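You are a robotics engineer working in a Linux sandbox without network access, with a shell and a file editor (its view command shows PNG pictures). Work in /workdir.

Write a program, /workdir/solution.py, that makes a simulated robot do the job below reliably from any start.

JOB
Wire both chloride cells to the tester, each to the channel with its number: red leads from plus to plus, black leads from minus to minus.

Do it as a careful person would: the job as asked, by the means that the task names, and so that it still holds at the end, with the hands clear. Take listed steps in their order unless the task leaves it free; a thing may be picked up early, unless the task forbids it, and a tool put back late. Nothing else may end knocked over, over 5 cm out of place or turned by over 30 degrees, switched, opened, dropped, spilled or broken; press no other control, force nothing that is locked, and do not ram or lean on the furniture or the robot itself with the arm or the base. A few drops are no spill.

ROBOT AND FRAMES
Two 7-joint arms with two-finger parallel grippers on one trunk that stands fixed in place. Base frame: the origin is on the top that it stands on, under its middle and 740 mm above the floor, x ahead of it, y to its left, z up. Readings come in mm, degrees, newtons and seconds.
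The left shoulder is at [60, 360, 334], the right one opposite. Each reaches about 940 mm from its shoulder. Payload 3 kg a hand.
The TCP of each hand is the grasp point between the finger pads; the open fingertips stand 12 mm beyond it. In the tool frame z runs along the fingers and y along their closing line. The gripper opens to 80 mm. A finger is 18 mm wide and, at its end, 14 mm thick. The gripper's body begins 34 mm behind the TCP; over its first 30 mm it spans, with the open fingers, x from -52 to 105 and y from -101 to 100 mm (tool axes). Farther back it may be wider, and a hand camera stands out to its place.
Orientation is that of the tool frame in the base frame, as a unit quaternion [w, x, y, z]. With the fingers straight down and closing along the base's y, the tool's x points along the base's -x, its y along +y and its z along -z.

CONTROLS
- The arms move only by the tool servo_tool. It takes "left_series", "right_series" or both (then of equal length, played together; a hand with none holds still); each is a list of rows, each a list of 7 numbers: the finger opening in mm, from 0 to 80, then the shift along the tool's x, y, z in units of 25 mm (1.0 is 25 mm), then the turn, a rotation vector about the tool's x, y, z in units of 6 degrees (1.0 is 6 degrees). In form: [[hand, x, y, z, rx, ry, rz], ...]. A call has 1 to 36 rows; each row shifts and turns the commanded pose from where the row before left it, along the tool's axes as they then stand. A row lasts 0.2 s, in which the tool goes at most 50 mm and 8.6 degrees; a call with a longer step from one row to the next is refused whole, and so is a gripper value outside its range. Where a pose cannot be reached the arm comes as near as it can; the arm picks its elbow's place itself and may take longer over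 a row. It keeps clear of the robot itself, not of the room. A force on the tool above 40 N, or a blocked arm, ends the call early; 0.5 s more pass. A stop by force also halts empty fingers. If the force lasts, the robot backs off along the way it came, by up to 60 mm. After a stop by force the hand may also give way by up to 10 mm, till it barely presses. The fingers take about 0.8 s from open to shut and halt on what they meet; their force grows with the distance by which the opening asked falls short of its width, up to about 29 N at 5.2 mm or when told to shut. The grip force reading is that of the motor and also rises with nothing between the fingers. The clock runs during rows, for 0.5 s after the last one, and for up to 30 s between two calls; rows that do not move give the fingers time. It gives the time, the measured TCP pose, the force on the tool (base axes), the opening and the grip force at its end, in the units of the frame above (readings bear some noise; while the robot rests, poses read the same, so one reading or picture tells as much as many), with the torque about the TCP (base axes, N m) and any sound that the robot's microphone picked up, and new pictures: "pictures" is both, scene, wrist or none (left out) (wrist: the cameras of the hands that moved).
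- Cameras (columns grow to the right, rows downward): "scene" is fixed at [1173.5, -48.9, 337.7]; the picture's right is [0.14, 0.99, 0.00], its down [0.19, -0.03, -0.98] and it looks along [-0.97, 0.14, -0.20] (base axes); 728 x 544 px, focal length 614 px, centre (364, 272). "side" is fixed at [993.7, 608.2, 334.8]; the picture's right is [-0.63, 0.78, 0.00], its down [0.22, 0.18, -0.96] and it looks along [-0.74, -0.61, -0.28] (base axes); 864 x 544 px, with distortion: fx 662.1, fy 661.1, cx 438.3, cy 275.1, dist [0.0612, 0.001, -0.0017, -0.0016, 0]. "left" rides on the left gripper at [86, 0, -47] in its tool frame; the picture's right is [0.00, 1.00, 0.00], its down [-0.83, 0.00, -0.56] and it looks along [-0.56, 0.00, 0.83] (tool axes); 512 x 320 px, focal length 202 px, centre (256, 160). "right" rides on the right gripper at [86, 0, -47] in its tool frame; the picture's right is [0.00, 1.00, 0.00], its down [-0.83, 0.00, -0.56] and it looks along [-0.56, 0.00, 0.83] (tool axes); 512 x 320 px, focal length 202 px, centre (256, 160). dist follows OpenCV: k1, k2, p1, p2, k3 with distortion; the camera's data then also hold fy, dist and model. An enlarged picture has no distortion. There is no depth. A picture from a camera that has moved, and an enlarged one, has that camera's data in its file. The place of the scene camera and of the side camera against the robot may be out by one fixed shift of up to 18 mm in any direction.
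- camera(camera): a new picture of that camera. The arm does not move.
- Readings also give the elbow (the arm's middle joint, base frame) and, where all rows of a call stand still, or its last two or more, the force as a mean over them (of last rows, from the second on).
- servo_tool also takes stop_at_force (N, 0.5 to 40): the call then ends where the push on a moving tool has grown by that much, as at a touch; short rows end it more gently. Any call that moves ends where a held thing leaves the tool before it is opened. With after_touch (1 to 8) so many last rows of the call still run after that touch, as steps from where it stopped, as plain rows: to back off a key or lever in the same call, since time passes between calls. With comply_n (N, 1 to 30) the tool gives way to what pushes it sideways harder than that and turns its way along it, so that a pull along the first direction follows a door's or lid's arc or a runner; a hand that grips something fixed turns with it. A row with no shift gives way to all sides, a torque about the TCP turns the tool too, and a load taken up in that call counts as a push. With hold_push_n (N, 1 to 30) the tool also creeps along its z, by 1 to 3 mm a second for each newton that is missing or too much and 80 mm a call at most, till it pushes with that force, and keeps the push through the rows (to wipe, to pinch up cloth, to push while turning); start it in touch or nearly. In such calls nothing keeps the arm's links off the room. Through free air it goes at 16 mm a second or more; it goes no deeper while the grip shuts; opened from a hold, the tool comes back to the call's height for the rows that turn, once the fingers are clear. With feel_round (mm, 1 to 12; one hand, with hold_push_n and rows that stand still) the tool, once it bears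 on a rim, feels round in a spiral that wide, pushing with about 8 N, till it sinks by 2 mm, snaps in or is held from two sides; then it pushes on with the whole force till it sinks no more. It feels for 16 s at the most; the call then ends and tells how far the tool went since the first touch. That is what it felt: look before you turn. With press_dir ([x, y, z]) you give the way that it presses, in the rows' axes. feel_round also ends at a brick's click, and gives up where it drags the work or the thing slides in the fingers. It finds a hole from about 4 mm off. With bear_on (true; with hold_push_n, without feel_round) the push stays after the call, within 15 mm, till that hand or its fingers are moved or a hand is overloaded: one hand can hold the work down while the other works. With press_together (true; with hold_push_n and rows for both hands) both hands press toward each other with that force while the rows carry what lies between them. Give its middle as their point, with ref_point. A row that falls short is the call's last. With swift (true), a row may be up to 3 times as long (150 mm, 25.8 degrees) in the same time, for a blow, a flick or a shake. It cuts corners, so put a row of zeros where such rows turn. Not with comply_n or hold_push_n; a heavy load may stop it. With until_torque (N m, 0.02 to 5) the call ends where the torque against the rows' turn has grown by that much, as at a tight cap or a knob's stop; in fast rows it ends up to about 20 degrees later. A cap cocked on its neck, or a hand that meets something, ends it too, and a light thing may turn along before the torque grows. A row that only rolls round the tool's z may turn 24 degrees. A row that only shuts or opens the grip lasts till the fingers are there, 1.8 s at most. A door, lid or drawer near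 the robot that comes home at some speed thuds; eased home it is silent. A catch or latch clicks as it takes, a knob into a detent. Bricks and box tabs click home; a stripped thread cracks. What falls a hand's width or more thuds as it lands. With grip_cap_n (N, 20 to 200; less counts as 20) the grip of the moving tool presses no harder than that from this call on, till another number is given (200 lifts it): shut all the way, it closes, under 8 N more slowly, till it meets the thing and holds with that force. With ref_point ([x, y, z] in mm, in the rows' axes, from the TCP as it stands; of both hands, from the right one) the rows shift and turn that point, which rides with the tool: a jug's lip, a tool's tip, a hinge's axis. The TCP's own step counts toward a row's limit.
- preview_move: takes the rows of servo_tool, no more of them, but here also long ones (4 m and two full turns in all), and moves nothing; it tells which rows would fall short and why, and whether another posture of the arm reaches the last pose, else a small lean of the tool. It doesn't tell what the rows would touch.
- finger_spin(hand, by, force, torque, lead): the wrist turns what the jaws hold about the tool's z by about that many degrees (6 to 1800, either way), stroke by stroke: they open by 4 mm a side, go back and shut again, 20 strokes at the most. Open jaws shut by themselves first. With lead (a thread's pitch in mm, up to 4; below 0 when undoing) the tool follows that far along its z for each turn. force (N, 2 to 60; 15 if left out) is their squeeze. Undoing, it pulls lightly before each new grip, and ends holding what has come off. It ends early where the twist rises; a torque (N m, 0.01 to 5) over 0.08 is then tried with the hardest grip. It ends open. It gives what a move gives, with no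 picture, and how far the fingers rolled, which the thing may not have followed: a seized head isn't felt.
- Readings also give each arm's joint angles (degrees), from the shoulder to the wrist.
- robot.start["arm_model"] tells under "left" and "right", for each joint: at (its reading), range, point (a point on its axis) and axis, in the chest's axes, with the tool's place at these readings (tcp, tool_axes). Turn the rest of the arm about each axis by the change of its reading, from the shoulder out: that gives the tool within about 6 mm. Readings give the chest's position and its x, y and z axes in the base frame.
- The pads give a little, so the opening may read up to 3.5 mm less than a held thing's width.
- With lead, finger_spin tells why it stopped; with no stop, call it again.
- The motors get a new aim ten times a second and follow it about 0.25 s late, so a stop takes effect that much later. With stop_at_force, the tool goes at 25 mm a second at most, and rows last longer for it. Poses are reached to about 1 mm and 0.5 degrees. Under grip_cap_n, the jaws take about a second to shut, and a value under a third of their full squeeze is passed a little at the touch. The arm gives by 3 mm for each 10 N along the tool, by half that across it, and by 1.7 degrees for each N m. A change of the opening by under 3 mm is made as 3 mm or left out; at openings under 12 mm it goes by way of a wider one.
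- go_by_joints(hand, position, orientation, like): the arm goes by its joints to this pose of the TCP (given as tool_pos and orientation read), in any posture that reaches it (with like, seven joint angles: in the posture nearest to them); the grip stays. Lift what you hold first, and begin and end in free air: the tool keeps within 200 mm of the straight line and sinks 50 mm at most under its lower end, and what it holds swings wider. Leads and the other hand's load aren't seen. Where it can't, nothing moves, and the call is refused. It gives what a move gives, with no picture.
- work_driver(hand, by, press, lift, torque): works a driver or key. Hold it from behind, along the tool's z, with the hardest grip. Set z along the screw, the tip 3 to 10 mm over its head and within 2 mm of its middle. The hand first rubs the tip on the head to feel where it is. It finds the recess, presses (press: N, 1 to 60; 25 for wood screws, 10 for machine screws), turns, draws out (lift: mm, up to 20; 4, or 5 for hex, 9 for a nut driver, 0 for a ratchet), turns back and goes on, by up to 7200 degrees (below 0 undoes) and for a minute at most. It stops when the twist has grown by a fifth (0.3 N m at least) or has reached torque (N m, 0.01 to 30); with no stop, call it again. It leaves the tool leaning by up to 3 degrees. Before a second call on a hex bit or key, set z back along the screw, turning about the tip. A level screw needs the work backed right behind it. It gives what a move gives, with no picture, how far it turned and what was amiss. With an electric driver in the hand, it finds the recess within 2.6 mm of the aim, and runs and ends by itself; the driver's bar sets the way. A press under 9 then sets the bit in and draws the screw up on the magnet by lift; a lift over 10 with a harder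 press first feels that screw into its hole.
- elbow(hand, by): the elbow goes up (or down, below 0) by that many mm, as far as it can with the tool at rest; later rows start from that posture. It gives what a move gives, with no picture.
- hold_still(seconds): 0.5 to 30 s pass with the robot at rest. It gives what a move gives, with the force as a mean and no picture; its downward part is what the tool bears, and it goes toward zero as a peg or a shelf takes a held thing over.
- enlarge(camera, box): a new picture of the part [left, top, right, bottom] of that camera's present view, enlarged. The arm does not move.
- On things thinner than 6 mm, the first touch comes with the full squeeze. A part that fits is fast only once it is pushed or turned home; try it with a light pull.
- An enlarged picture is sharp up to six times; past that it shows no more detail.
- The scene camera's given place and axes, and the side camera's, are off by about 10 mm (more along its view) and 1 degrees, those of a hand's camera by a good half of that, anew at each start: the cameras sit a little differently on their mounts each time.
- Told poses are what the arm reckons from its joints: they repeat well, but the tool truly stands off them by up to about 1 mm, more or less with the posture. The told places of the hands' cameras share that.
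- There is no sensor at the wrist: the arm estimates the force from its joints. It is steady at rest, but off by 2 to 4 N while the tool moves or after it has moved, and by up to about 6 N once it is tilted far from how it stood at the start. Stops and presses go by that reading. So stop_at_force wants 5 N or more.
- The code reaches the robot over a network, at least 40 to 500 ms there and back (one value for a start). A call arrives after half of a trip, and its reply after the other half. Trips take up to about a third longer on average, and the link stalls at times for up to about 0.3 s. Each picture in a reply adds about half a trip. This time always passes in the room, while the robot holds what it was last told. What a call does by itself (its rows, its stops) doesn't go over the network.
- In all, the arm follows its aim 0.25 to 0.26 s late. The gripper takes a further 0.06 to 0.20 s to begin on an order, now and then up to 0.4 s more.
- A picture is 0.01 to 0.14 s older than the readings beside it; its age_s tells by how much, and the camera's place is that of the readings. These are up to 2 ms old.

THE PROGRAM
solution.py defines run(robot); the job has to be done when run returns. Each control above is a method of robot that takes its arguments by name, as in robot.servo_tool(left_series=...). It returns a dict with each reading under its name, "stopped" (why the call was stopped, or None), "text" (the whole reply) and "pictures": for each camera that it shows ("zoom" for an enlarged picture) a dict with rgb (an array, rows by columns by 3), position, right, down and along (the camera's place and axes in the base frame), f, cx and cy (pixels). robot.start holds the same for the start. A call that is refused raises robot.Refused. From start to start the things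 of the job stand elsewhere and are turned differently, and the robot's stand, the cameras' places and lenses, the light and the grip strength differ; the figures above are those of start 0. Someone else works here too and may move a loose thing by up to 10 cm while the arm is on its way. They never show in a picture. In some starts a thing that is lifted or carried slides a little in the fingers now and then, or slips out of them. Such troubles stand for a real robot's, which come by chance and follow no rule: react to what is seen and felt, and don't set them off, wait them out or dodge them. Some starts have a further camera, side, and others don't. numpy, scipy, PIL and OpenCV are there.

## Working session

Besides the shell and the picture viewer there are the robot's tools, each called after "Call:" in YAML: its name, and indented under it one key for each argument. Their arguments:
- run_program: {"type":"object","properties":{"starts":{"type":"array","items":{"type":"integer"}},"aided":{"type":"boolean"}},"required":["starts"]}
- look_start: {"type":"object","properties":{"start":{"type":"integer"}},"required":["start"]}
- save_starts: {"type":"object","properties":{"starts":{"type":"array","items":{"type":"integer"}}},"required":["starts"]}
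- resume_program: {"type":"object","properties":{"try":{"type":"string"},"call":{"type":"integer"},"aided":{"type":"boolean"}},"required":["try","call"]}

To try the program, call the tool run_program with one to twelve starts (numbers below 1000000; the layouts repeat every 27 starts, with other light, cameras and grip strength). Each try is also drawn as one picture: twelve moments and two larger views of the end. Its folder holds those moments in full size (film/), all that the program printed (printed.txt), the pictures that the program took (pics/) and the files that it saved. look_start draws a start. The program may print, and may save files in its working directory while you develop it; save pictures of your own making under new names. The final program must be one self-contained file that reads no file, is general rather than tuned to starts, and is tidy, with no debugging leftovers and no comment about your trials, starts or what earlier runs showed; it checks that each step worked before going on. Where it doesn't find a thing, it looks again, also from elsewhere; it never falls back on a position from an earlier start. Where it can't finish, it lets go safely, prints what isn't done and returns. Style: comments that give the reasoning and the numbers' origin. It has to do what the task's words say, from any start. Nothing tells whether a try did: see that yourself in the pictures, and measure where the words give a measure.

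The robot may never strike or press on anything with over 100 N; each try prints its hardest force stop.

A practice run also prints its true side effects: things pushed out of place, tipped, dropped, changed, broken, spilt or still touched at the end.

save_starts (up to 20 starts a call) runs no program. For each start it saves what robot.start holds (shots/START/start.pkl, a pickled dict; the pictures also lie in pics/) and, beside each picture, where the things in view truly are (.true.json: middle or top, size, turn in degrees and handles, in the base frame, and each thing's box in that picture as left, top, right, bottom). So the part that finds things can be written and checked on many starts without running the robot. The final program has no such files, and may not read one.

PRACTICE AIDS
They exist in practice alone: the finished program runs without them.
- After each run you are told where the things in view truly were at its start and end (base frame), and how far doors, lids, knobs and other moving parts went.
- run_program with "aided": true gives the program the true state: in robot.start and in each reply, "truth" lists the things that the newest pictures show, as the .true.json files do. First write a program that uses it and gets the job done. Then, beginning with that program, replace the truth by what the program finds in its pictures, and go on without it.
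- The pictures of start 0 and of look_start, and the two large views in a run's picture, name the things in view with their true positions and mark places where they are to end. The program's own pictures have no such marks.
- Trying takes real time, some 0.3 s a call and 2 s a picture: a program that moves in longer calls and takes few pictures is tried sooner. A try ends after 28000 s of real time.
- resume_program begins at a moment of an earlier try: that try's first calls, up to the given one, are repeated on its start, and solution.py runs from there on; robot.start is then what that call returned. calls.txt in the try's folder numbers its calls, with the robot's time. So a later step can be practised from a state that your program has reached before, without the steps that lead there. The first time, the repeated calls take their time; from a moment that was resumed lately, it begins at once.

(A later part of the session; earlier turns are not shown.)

Call:
run_program:
  starts: [29,2,28,6,27,34,32,31,35,38,43,30]
  aided: true

```text
start 29: the program ran to its end; ended at 1403 s after 835 calls; force stops 0; side effects: none; picture: runs/023_start29/film.png
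truly, at the start (base frame, mm): black lead middle [514.0, -317.0, 3.0]; black plug middle [457.0, -426.0, 7.0], turned 122.0 degrees; black plug middle [391.0, -321.0, 7.0], turned 122.0 degrees; red lead middle [538.0, -86.0, 4.0]; red plug middle [468.0, -188.0, 7.0], turned 118.0 degrees; red plug middle [421.0, -83.0, 7.0], turned 121.0 degrees; black lead middle [525.0, 26.0, 3.0]; black plug middle [421.0, -25.0, 7.0], turned 82.0 degrees; black plug middle [419.0, 96.0, 7.0], turned 84.0 degrees; red lead middle [518.0, 262.0, 3.0]; red plug middle [410.0, 205.0, 7.0], turned 88.0 degrees; red plug middle [415.0, 328.0, 7.0], turned 88.0 degrees; chloride cell middle [257.0, 220.0, 72.0], turned 71.0 degrees
truly, at the end (base frame, mm): black lead middle [416.0, -260.0, 30.0]; black plug middle [318.0, -366.0, 45.0], turned 91.0 degrees; black plug middle [326.0, -149.0, 45.0], turned 90.0 degrees; red lead middle [492.0, -207.0, 16.0]; red plug middle [317.0, -271.0, 45.0], turned 91.0 degrees; red plug middle [627.0, -90.0, -33.0], turned -55.0 degrees; black lead middle [427.0, 74.0, 22.0]; black plug middle [326.0, -13.0, 45.0], turned 90.0 degrees; black plug middle [331.0, 159.0, 45.0], turned 78.0 degrees; red lead middle [434.0, 141.0, 28.0]; red plug middle [326.0, 49.0, 45.0], turned 90.0 degrees; red plug middle [349.0, 252.0, 45.0], turned 78.0 degrees; chloride cell middle [241.0, -321.0, 72.0], turned 91.0 degrees; chloride cell middle [265.0, 221.0, 72.0], turned 78.0 degrees
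connect: the fingers did not get hold of the lead
connect: the fingers did not get hold of the lead
connect: the fingers did not get hold of the lead
connect: the fingers did not get hold of the lead
connect: the fingers did not get hold of the lead
connect: the fingers did not get hold of the lead
connect: the fingers did not get hold of the lead
connect: the fingers did not get hold of the lead
connect: the fingers did not get hold of the lead
connect: the fingers did not get hold of the lead
connect: the fingers did not get hold of the lead
connect: the fingers did not get hold of the lead
connect: the fingers did not get hold of the lead
connect: the fingers did not get hold of the lead
connect: the fingers did not get hold of the lead
connect: the fingers did not get hold of the lead
connect: the fingers did not get hold of the lead
connect: the fingers did not get hold of the lead
Not done: the plug at channel 1 plus

start 2: the program ran to its end; ended at 1168 s after 578 calls; force stops 2, the hardest at 42 N; side effects: none; picture: runs/023_start2/film.png
truly, at the start (base frame, mm): black lead middle [514.0, -317.0, 3.0]; black plug middle [457.0, -426.0, 7.0], turned 122.0 degrees; black plug middle [391.0, -321.0, 7.0], turned 122.0 degrees; red lead middle [538.0, -86.0, 4.0]; red plug middle [468.0, -188.0, 7.0], turned 118.0 degrees; red plug middle [421.0, -83.0, 7.0], turned 121.0 degrees; black lead middle [525.0, 26.0, 3.0]; black plug middle [421.0, -25.0, 7.0], turned 82.0 degrees; black plug middle [419.0, 96.0, 7.0], turned 84.0 degrees; red lead middle [518.0, 262.0, 3.0]; red plug middle [410.0, 205.0, 7.0], turned 88.0 degrees; red plug middle [415.0, 328.0, 7.0], turned 88.0 degrees; chloride cell middle [241.0, -321.0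, 72.0], turned 91.0 degrees
truly, at the end (base frame, mm): black lead middle [415.0, -262.0, 40.0]; black plug middle [318.0, -366.0, 45.0], turned 92.0 degrees; black plug middle [326.0, -149.0, 45.0], turned 90.0 degrees; red lead middle [498.0, -233.0, 22.0]; red plug middle [317.0, -271.0, 45.0], turned 92.0 degrees; red plug middle [627.0, -178.0, -74.0], turned -5.0 degrees; black lead middle [425.0, 75.0, 21.0]; black plug middle [326.0, -13.0, 45.0], turned 90.0 degrees; black plug middle [329.0, 161.0, 45.0], turned 78.0 degrees; red lead middle [433.0, 142.0, 27.0]; red plug middle [326.0, 49.0, 45.0], turned 90.0 degrees; red plug middle [349.0, 254.0, 45.0], turned 78.0 degrees; chloride cell middle [241.0, -320.0, 72.0], turned 91.0 degrees; chloride cell middle [263.0, 223.0, 72.0], turned 78.0 degrees
connect: the fingers did not get hold of the lead
connect: the fingers did not get hold of the lead
connect: the fingers did not get hold of the lead
connect: the fingers did not get hold of the lead
connect: the fingers did not get hold of the lead
connect: the fingers did not get hold of the lead
connect: the fingers did not get hold of the lead
connect: the fingers did not get hold of the lead
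connect: the fingers did not get hold of the lead
connect: the fingers did not get hold of the lead
connect: the fingers did not get hold of the lead
connect: the right hand was stopped: stopped in row 3 (right hand): the force on the tool passed its limit at 42 N (the readings are from after the stop); the commanded pose is now the measured one
connect: the fingers did not get hold of the lead
connect: the fingers did not get hold of the lead
connect: the fingers did not get hold of the lead
connect: the fingers did not get hold of the lead
connect: a red plug was not found
connect: a red plug was not found
Not done: the plug at channel 1 plus

start 28: the program ran to its end; ended at 529 s after 318 calls; force stops 0; side effects: none; picture: runs/023_start28/film.png
truly, at the start (base frame, mm): black lead middle [470.0, -68.0, 3.0]; black plug middle [349.0, -80.0, 7.0], turned 66.0 degrees; black plug middle [402.0, 39.0, 7.0], turned 60.0 degrees; red lead middle [492.0, 72.0, 4.0]; red plug middle [414.0, -27.0, 7.0], turned 113.0 degrees; red plug middle [370.0, 105.0, 7.0], turned 104.0 degrees; black lead middle [493.0, 255.0, 3.0]; black plug middle [377.0, 215.0, 7.0], turned 78.0 degrees; black plug middle [401.0, 336.0, 7.0], turned 78.0 degrees; red lead middle [607.0, 287.0, -1.0]; red plug middle [494.0, 237.0, 7.0], turned 84.0 degrees; red plug middle [510.0, 359.0, 6.0], turned 84.0 degrees; chloride cell middle [162.0, -108.0, 72.0], turned 114.0 degrees; chloride cell middle [255.0, 415.0, 72.0], turned 80.0 degrees
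truly, at the end (base frame, mm): black lead middle [367.0, -82.0, 23.0]; black plug middle [248.0, -191.0, 45.0], turned 91.0 degrees; black plug middle [326.0, 51.0, 45.0], turned 90.0 degrees; red lead middle [375.0, -8.0, 26.0]; red plug middle [247.0, -96.0, 45.0], turned 90.0 degrees; red plug middle [326.0, 113.0, 45.0], turned 90.0 degrees; black lead middle [426.0, 268.0, 22.0]; black plug middle [326.0, 187.0, 45.0], turned 90.0 degrees; black plug middle [327.0, 356.0, 45.0], turned 82.0 degrees; red lead middle [429.0, 341.0, 26.0]; red plug middle [326.0, 249.0, 45.0], turned 90.0 degrees; red plug middle [340.0, 451.0, 45.0], turned 82.0 degrees; chloride cell middle [257.0, 414.0, 72.0], turned 82.0 degrees
Both cells are wired to their channels.

start 6: the program ran to its end; ended at 483 s after 294 calls; force stops 0; side effects: none; picture: runs/023_start6/film.png
truly, at the start (base frame, mm): black lead middle [492.0, -128.0, 3.0]; black plug middle [377.0, -171.0, 7.0], turned 80.0 degrees; black plug middle [398.0, -49.0, 7.0], turned 80.0 degrees; red lead middle [524.0, -35.0, 4.0]; red plug middle [438.0, -122.0, 6.0], turned 106.0 degrees; red plug middle [405.0, -3.0, 7.0], turned 105.0 degrees; black lead middle [498.0, 188.0, 3.0]; black plug middle [403.0, 110.0, 7.0], turned 99.0 degrees; black plug middle [383.0, 232.0, 7.0], turned 99.0 degrees; red lead middle [461.0, 393.0, 3.0]; red plug middle [367.0, 315.0, 7.0], turned 99.0 degrees; red plug middle [347.0, 438.0, 7.0], turned 99.0 degrees; chloride cell middle [237.0, 314.0, 72.0], turned 78.0 degrees
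truly, at the end (base frame, mm): black lead middle [413.0, -160.0, 24.0]; black plug middle [316.0, -270.0, 45.0], turned 93.0 degrees; black plug middle [326.0, -49.0, 45.0], turned 90.0 degrees; red lead middle [416.0, -82.0, 25.0]; red plug middle [311.0, -175.0, 45.0], turned 93.0 degrees; red plug middle [326.0, 13.0, 45.0], turned 90.0 degrees; black lead middle [420.0, 173.0, 23.0]; black plug middle [327.0, 87.0, 45.0], turned 90.0 degrees; black plug middle [315.0, 262.0, 45.0], turned 86.0 degrees; red lead middle [419.0, 254.0, 25.0]; red plug middle [328.0, 149.0, 45.0], turned 91.0 degrees; red plug middle [322.0, 357.0, 45.0], turned 86.0 degrees; chloride cell middle [243.0, 315.0, 72.0], turned 86.0 degrees; chloride cell middle [237.0, -227.0, 72.0], turned 93.0 degrees
Both cells are wired to their channels.

start 27: the program ran to its end; ended at 1398 s after 839 calls; force stops 0; side effects: none; picture: runs/023_start27/film.png
truly, at the start (base frame, mm): black lead middle [509.0, -234.0, 3.0]; black plug middle [408.0, -304.0, 7.0], turned 94.0 degrees; black plug middle [399.0, -181.0, 7.0], turned 94.0 degrees; red lead middle [492.0, 121.0, 4.0]; red plug middle [425.0, 19.0, 7.0], turned 116.0 degrees; red plug middle [369.0, 129.0, 7.0], turned 117.0 degrees; black lead middle [551.0, 26.0, 3.0]; black plug middle [447.0, -40.0, 7.0], turned 92.0 degrees; black plug middle [443.0, 84.0, 7.0], turned 92.0 degrees; red lead middle [534.0, 419.0, 3.0]; red plug middle [477.0, 310.0, 7.0], turned 122.0 degrees; red plug middle [411.0, 415.0, 7.0], turned 122.0 degrees; chloride cell middle [235.0, -205.0, 72.0], turned 92.0 degrees
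truly, at the end (base frame, mm): black lead middle [414.0, -155.0, 22.0]; black plug middle [314.0, -254.0, 45.0], turned 90.0 degrees; black plug middle [327.0, -49.0, 45.0], turned 90.0 degrees; red lead middle [419.0, -71.0, 24.0]; red plug middle [313.0, -160.0, 45.0], turned 90.0 degrees; red plug middle [327.0, 13.0, 45.0], turned 90.0 degrees; black lead middle [410.0, 82.0, 29.0]; black plug middle [339.0, 158.0, 12.0], turned 13.0 degrees; black plug middle [326.0, 87.0, 45.0], turned 90.0 degrees; red lead middle [416.0, 257.0, 25.0]; red plug middle [326.0, 149.0, 45.0], turned 90.0 degrees; red plug middle [319.0, 363.0, 45.0], turned 88.0 degrees; chloride cell middle [242.0, 318.0, 72.0], turned 88.0 degrees
connect: the plug is not where it was seen
connect: a black plug was not found
connect: the fingers fit nowhere on the lead
connect: the fingers fit nowhere on the lead
connect: the fingers fit nowhere on the lead
connect: the fingers fit nowhere on the lead
connect: the fingers fit nowhere on the lead
connect: the fingers fit nowhere on the lead
connect: the fingers fit nowhere on the lead
connect: the fingers fit nowhere on the lead
connect: the fingers fit nowhere on the lead
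connect: the fingers fit nowhere on the lead
connect: the fingers fit nowhere on the lead
connect: the fingers fit nowhere on the lead
connect: the fingers fit nowhere on the lead
connect: the fingers fit nowhere on the lead
connect: the fingers fit nowhere on the lead
connect: the plug is not where it was seen
confirm: the plug at channel 2 plus does not go home
Not done: the plug at cell 2 minus, the plug at channel 2 plus

start 34: the program ran to its end; ended at 567 s after 334 calls; force stops 1, the hardest at 40 N; side effects: none; picture: runs/023_start34/film.png
truly, at the start (base frame, mm): black lead middle [540.0, -200.0, 4.0]; black plug middle [418.0, -213.0, 7.0], turned 65.0 degrees; black plug middle [469.0, -99.0, 7.0], turned 64.0 degrees; red lead middle [504.0, -98.0, 3.0]; red plug middle [393.0, -150.0, 7.0], turned 85.0 degrees; red plug middle [403.0, -26.0, 7.0], turned 82.0 degrees; black lead middle [487.0, 29.0, 3.0]; black plug middle [364.0, 38.0, 7.0], turned 55.0 degrees; black plug middle [435.0, 139.0, 7.0], turned 55.0 degrees; red lead middle [507.0, 292.0, 3.0]; red plug middle [386.0, 272.0, 7.0], turned 69.0 degrees; red plug middle [430.0, 388.0, 7.0], turned 69.0 degrees; chloride cell middle [247.0, -276.0, 72.0], turned 102.0 degrees
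truly, at the end (base frame, mm): black lead middle [424.0, -202.0, 27.0]; black plug middle [333.0, -312.0, 45.0], turned 98.0 degrees; black plug middle [326.0, -99.0, 45.0], turned 90.0 degrees; red lead middle [419.0, -123.0, 23.0]; red plug middle [322.0, -218.0, 45.0], turned 98.0 degrees; red plug middle [326.0, -37.0, 45.0], turned 90.0 degrees; black lead middle [425.0, 114.0, 22.0]; black plug middle [326.0, 37.0, 45.0], turned 90.0 degrees; black plug middle [325.0, 204.0, 45.0], turned 81.0 degrees; red lead middle [430.0, 194.0, 24.0]; red plug middle [326.0, 99.0, 45.0], turned 89.0 degrees; red plug middle [342.0, 298.0, 45.0], turned 80.0 degrees; chloride cell middle [251.0, -276.0, 72.0], turned 98.0 degrees; chloride cell middle [258.0, 264.0, 72.0], turned 81.0 degrees
Both cells are wired to their channels.

start 32: the program ran to its end; ended at 502 s after 297 calls; force stops 0; side effects: none; picture: runs/023_start32/film.png
truly, at the start (base frame, mm): black lead middle [562.0, -106.0, 4.0]; black plug middle [472.0, -186.0, 7.0], turned 104.0 degrees; black plug middle [444.0, -69.0, 6.0], turned 97.0 degrees; red lead middle [491.0, -86.0, 3.0]; red plug middle [367.0, -88.0, 7.0], turned 60.0 degrees; red plug middle [431.0, 18.0, 7.0], turned 63.0 degrees; black lead middle [506.0, 97.0, 3.0]; black plug middle [383.0, 93.0, 7.0], turned 61.0 degrees; black plug middle [443.0, 202.0, 7.0], turned 61.0 degrees; red lead middle [559.0, 342.0, 3.0]; red plug middle [460.0, 270.0, 7.0], turned 96.0 degrees; red plug middle [448.0, 394.0, 7.0], turned 96.0 degrees; chloride cell middle [263.0, 320.0, 72.0], turned 94.0 degrees
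truly, at the end (base frame, mm): black lead middle [413.0, -164.0, 25.0]; black plug middle [328.0, -293.0, 45.0], turned 104.0 degrees; black plug middle [327.0, -49.0, 45.0], turned 90.0 degrees; red lead middle [409.0, -91.0, 24.0]; red plug middle [305.0, -201.0, 45.0], turned 104.0 degrees; red plug middle [326.0, 13.0, 45.0], turned 90.0 degrees; black lead middle [429.0, 180.0, 22.0]; black plug middle [327.0, 87.0, 45.0], turned 90.0 degrees; black plug middle [342.0, 278.0, 45.0], turned 94.0 degrees; red lead middle [423.0, 260.0, 27.0]; red plug middle [327.0, 149.0, 45.0], turned 90.0 degrees; red plug middle [336.0, 372.0, 45.0], turned 94.0 degrees; chloride cell middle [263.0, 320.0, 72.0], turned 94.0 degrees; chloride cell middle [242.0, -266.0, 72.0], turned 104.0 degrees
Both cells are wired to their channels.

start 31: the program ran to its end; ended at 635 s after 328 calls; force stops 0; side effects: none; picture: runs/023_start31/film.png
truly, at the start (base frame, mm): black lead middle [568.0, -349.0, 2.0]; black plug middle [451.0, -387.0, 7.0], turned 77.0 degrees; black plug middle [478.0, -266.0, 7.0], turned 77.0 degrees; red lead middle [526.0, -106.0, 3.0]; red plug middle [466.0, -198.0, 7.0], turned 109.0 degrees; red plug middle [394.0, -101.0, 7.0], turned 113.0 degrees; black lead middle [543.0, -116.0, 4.0]; black plug middle [406.0, -133.0, 7.0], turned 72.0 degrees; black plug middle [493.0, -5.0, 7.0], turned 60.0 degrees; red lead middle [515.0, 124.0, 3.0]; red plug middle [397.0, 91.0, 7.0], turned 75.0 degrees; red plug middle [428.0, 211.0, 7.0], turned 75.0 degrees; chloride cell middle [258.0, -397.0, 72.0], turned 105.0 degrees
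truly, at the end (base frame, mm): black lead middle [434.0, -328.0, 21.0]; black plug middle [346.0, -430.0, 45.0], turned 101.0 degrees; black plug middle [327.0, -249.0, 45.0], turned 90.0 degrees; red lead middle [412.0, -222.0, 28.0]; red plug middle [328.0, -337.0, 45.0], turned 101.0 degrees; red plug middle [326.0, -187.0, 45.0], turned 90.0 degrees; black lead middle [390.0, -42.0, 36.0]; black plug middle [326.0, -113.0, 45.0], turned 90.0 degrees; black plug middle [299.0, 85.0, 45.0], turned 95.0 degrees; red lead middle [395.0, 72.0, 25.0]; red plug middle [327.0, -51.0, 45.0], turned 90.0 degrees; red plug middle [289.0, 180.0, 45.0], turned 96.0 degrees; chloride cell middle [262.0, -398.0, 72.0], turned 101.0 degrees
connect: the right hand was stopped: stopped in row 3 (right hand): the held thing left the tool; the commanded pose is now the measured one
Both cells are wired to their channels.

start 35: the program ran to its end; ended at 524 s after 316 calls; force stops 0; side effects: none; picture: runs/023_start35/film.png
truly, at the start (base frame, mm): black lead middle [508.0, -204.0, 3.0]; black plug middle [389.0, -234.0, 7.0], turned 74.0 degrees; black plug middle [423.0, -115.0, 7.0], turned 74.0 degrees; red lead middle [508.0, 105.0, 3.0]; red plug middle [414.0, 34.0, 7.0], turned 97.0 degrees; red plug middle [391.0, 152.0, 7.0], turned 93.0 degrees; black lead middle [537.0, 124.0, 4.0]; black plug middle [421.0, 81.0, 7.0], turned 83.0 degrees; black plug middle [442.0, 199.0, 7.0], turned 80.0 degrees; red lead middle [479.0, 506.0, 3.0]; red plug middle [397.0, 416.0, 7.0], turned 108.0 degrees; red plug middle [359.0, 534.0, 7.0], turned 108.0 degrees; chloride cell middle [270.0, 406.0, 72.0], turned 89.0 degrees; chloride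 cell middle [172.0, -97.0, 72.0], turned 84.0 degrees
truly, at the end (base frame, mm): black lead middle [357.0, -86.0, 27.0]; black plug middle [234.0, -178.0, 45.0], turned 72.0 degrees; black plug middle [326.0, 51.0, 45.0], turned 90.0 degrees; red lead middle [384.0, -3.0, 27.0]; red plug middle [263.0, -88.0, 45.0], turned 72.0 degrees; red plug middle [326.0, 113.0, 45.0], turned 90.0 degrees; black lead middle [434.0, 265.0, 23.0]; black plug middle [326.0, 187.0, 45.0], turned 90.0 degrees; black plug middle [346.0, 356.0, 45.0], turned 89.0 degrees; red lead middle [432.0, 347.0, 26.0]; red plug middle [326.0, 249.0, 45.0], turned 90.0 degrees; red plug middle [347.0, 451.0, 45.0], turned 89.0 degrees; chloride cell middle [270.0, 406.0, 72.0], turned 89.0 degrees
Both cells are wired to their channels.

start 38: the program ran to its end; ended at 514 s after 303 calls; force stops 0; side effects: none; picture: runs/023_start38/film.png
truly, at the start (base frame, mm): black lead middle [446.0, -546.0, 3.0]; black plug middle [323.0, -545.0, 7.0], turned 59.0 degrees; black plug middle [386.0, -439.0, 7.0], turned 59.0 degrees; red lead middle [480.0, -233.0, 3.0]; red plug middle [381.0, -304.0, 7.0], turned 96.0 degrees; red plug middle [369.0, -181.0, 7.0], turned 96.0 degrees; black lead middle [556.0, -171.0, 4.0]; black plug middle [446.0, -227.0, 6.0], turned 88.0 degrees; black plug middle [454.0, -104.0, 7.0], turned 87.0 degrees; red lead middle [450.0, 141.0, 3.0]; red plug middle [369.0, 49.0, 7.0], turned 108.0 degrees; red plug middle [330.0, 166.0, 7.0], turned 108.0 degrees; chloride cell middle [254.0, -420.0, 72.0], turned 98.0 degrees
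truly, at the end (base frame, mm): black lead middle [428.0, -351.0, 25.0]; black plug middle [337.0, -456.0, 45.0], turned 98.0 degrees; black plug middle [327.0, -249.0, 45.0], turned 90.0 degrees; red lead middle [425.0, -271.0, 22.0]; red plug middle [324.0, -361.0, 45.0], turned 98.0 degrees; red plug middle [327.0, -187.0, 45.0], turned 91.0 degrees; black lead middle [393.0, 2.0, 24.0]; black plug middle [327.0, -113.0, 45.0], turned 90.0 degrees; black plug middle [277.0, 92.0, 45.0], turned 101.0 degrees; red lead middle [375.0, 80.0, 28.0]; red plug middle [326.0, -51.0, 45.0], turned 90.0 degrees; red plug middle [259.0, 186.0, 45.0], turned 101.0 degrees; chloride cell middle [254.0, -420.0, 72.0], turned 98.0 degrees
Both cells are wired to their channels.

start 43: the program ran to its end; ended at 486 s after 299 calls; force stops 0; side effects: none; picture: runs/023_start43/film.png
truly, at the start (base frame, mm): black lead middle [544.0, 43.0, 3.0]; black plug middle [483.0, -64.0, 7.0], turned 120.0 degrees; black plug middle [421.0, 43.0, 7.0], turned 120.0 degrees; red lead middle [470.0, 52.0, 4.0]; red plug middle [364.0, -9.0, 7.0], turned 90.0 degrees; red plug middle [364.0, 114.0, 7.0], turned 90.0 degrees; black lead middle [554.0, 210.0, 3.0]; black plug middle [453.0, 140.0, 7.0], turned 94.0 degrees; black plug middle [444.0, 264.0, 7.0], turned 94.0 degrees; red lead middle [473.0, 466.0, 3.0]; red plug middle [386.0, 380.0, 7.0], turned 105.0 degrees; red plug middle [355.0, 499.0, 7.0], turned 105.0 degrees; chloride cell middle [211.0, -116.0, 72.0], turned 109.0 degrees
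truly, at the end (base frame, mm): black lead middle [412.0, -55.0, 23.0]; black plug middle [312.0, -159.0, 45.0], turned 91.0 degrees; black plug middle [326.0, 51.0, 45.0], turned 90.0 degrees; red lead middle [416.0, 20.0, 24.0]; red plug middle [310.0, -64.0, 45.0], turned 91.0 degrees; red plug middle [326.0, 113.0, 45.0], turned 90.0 degrees; black lead middle [417.0, 282.0, 23.0]; black plug middle [326.0, 187.0, 45.0], turned 90.0 degrees; black plug middle [316.0, 372.0, 45.0], turned 95.0 degrees; red lead middle [409.0, 362.0, 26.0]; red plug middle [326.0, 249.0, 45.0], turned 90.0 degrees; red plug middle [309.0, 467.0, 45.0], turned 95.0 degrees; chloride cell middle [236.0, 414.0, 72.0], turned 94.0 degrees
Both cells are wired to their channels.

start 30: the program ran to its end; ended at 530 s after 272 calls; force stops 0; side effects: none; picture: runs/023_start30/film.png
truly, at the start (base frame, mm): black lead middle [551.0, -101.0, 3.0]; black plug middle [451.0, -172.0, 7.0], turned 95.0 degrees; black plug middle [441.0, -49.0, 7.0], turned 95.0 degrees; red lead middle [547.0, 108.0, 4.0]; red plug middle [425.0, 94.0, 7.0], turned 66.0 degrees; red plug middle [475.0, 207.0, 6.0], turned 67.0 degrees; black lead middle [527.0, 219.0, 3.0]; black plug middle [422.0, 155.0, 7.0], turned 90.0 degrees; black plug middle [420.0, 279.0, 7.0], turned 91.0 degrees; red lead middle [563.0, 489.0, 3.0]; red plug middle [502.0, 382.0, 7.0], turned 120.0 degrees; red plug middle [440.0, 490.0, 7.0], turned 120.0 degrees; chloride cell middle [253.0, 407.0, 72.0], turned 106.0 degrees
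truly, at the end (base frame, mm): black lead middle [378.0, -80.0, 24.0]; black plug middle [264.0, -193.0, 45.0], turned 94.0 degrees; black plug middle [326.0, 51.0, 45.0], turned 90.0 degrees; red lead middle [382.0, 0.0, 29.0]; red plug middle [257.0, -99.0, 45.0], turned 94.0 degrees; red plug middle [326.0, 113.0, 45.0], turned 90.0 degrees; black lead middle [426.0, 288.0, 22.0]; black plug middle [328.0, 187.0, 45.0], turned 90.0 degrees; black plug middle [339.0, 382.0, 45.0], turned 106.0 degrees; red lead middle [408.0, 372.0, 29.0]; red plug middle [326.0, 249.0, 45.0], turned 90.0 degrees; red plug middle [313.0, 473.0, 45.0], turned 106.0 degrees; chloride cell middle [253.0, 407.0, 72.0], turned 106.0 degrees
Both cells are wired to their channels.
```

```bash
cd /workdir; ls; wc -l src/*.py; ls runs 2>/dev/null | tail -30; cat tmp/lg.sh
```

```text
build.sh
dev
log.txt
pics
runs
shots
solution.py
src
start0
tmp
  135 src/a_head.py
  243 src/b_vision.py
  287 src/c_leads.py
  196 src/d_motion.py
  282 src/e_station.py
  592 src/f_job.py
 1735 total
019_start6
019_start7
019_start8
019_start9
020_start10
020_start15
020_start18
020_start19
020_start28
020_start29
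020_start30
020_start31
020_start32
020_start34
020_start36
020_start6
021_start29
022_start29
023_start2
023_start27
023_start28
023_start29
023_start30
023_start31
023_start32
023_start34
023_start35
023_start38
023_start43
023_start6
#!/bin/bash
# high-level log of a run: lg.sh run [from] [to]
grep -E -v '^ *[0-9.]+ c[0-9]+ v[0-9]+      [lr] ' runs/$1/log.txt | awk -v a=${2:-0} -v b=${3:-99999} '$1>=a && $1<=b' | grep -v -E 'plug_grip|fit_held|loose_ends|follow_housing|(in_the_way|tangle|confirm|find_hole|pinch|relocate) .*-> None|inspect .*-> -?[01]\.|push_home.*True' | cut -c1-${4:-170}
```

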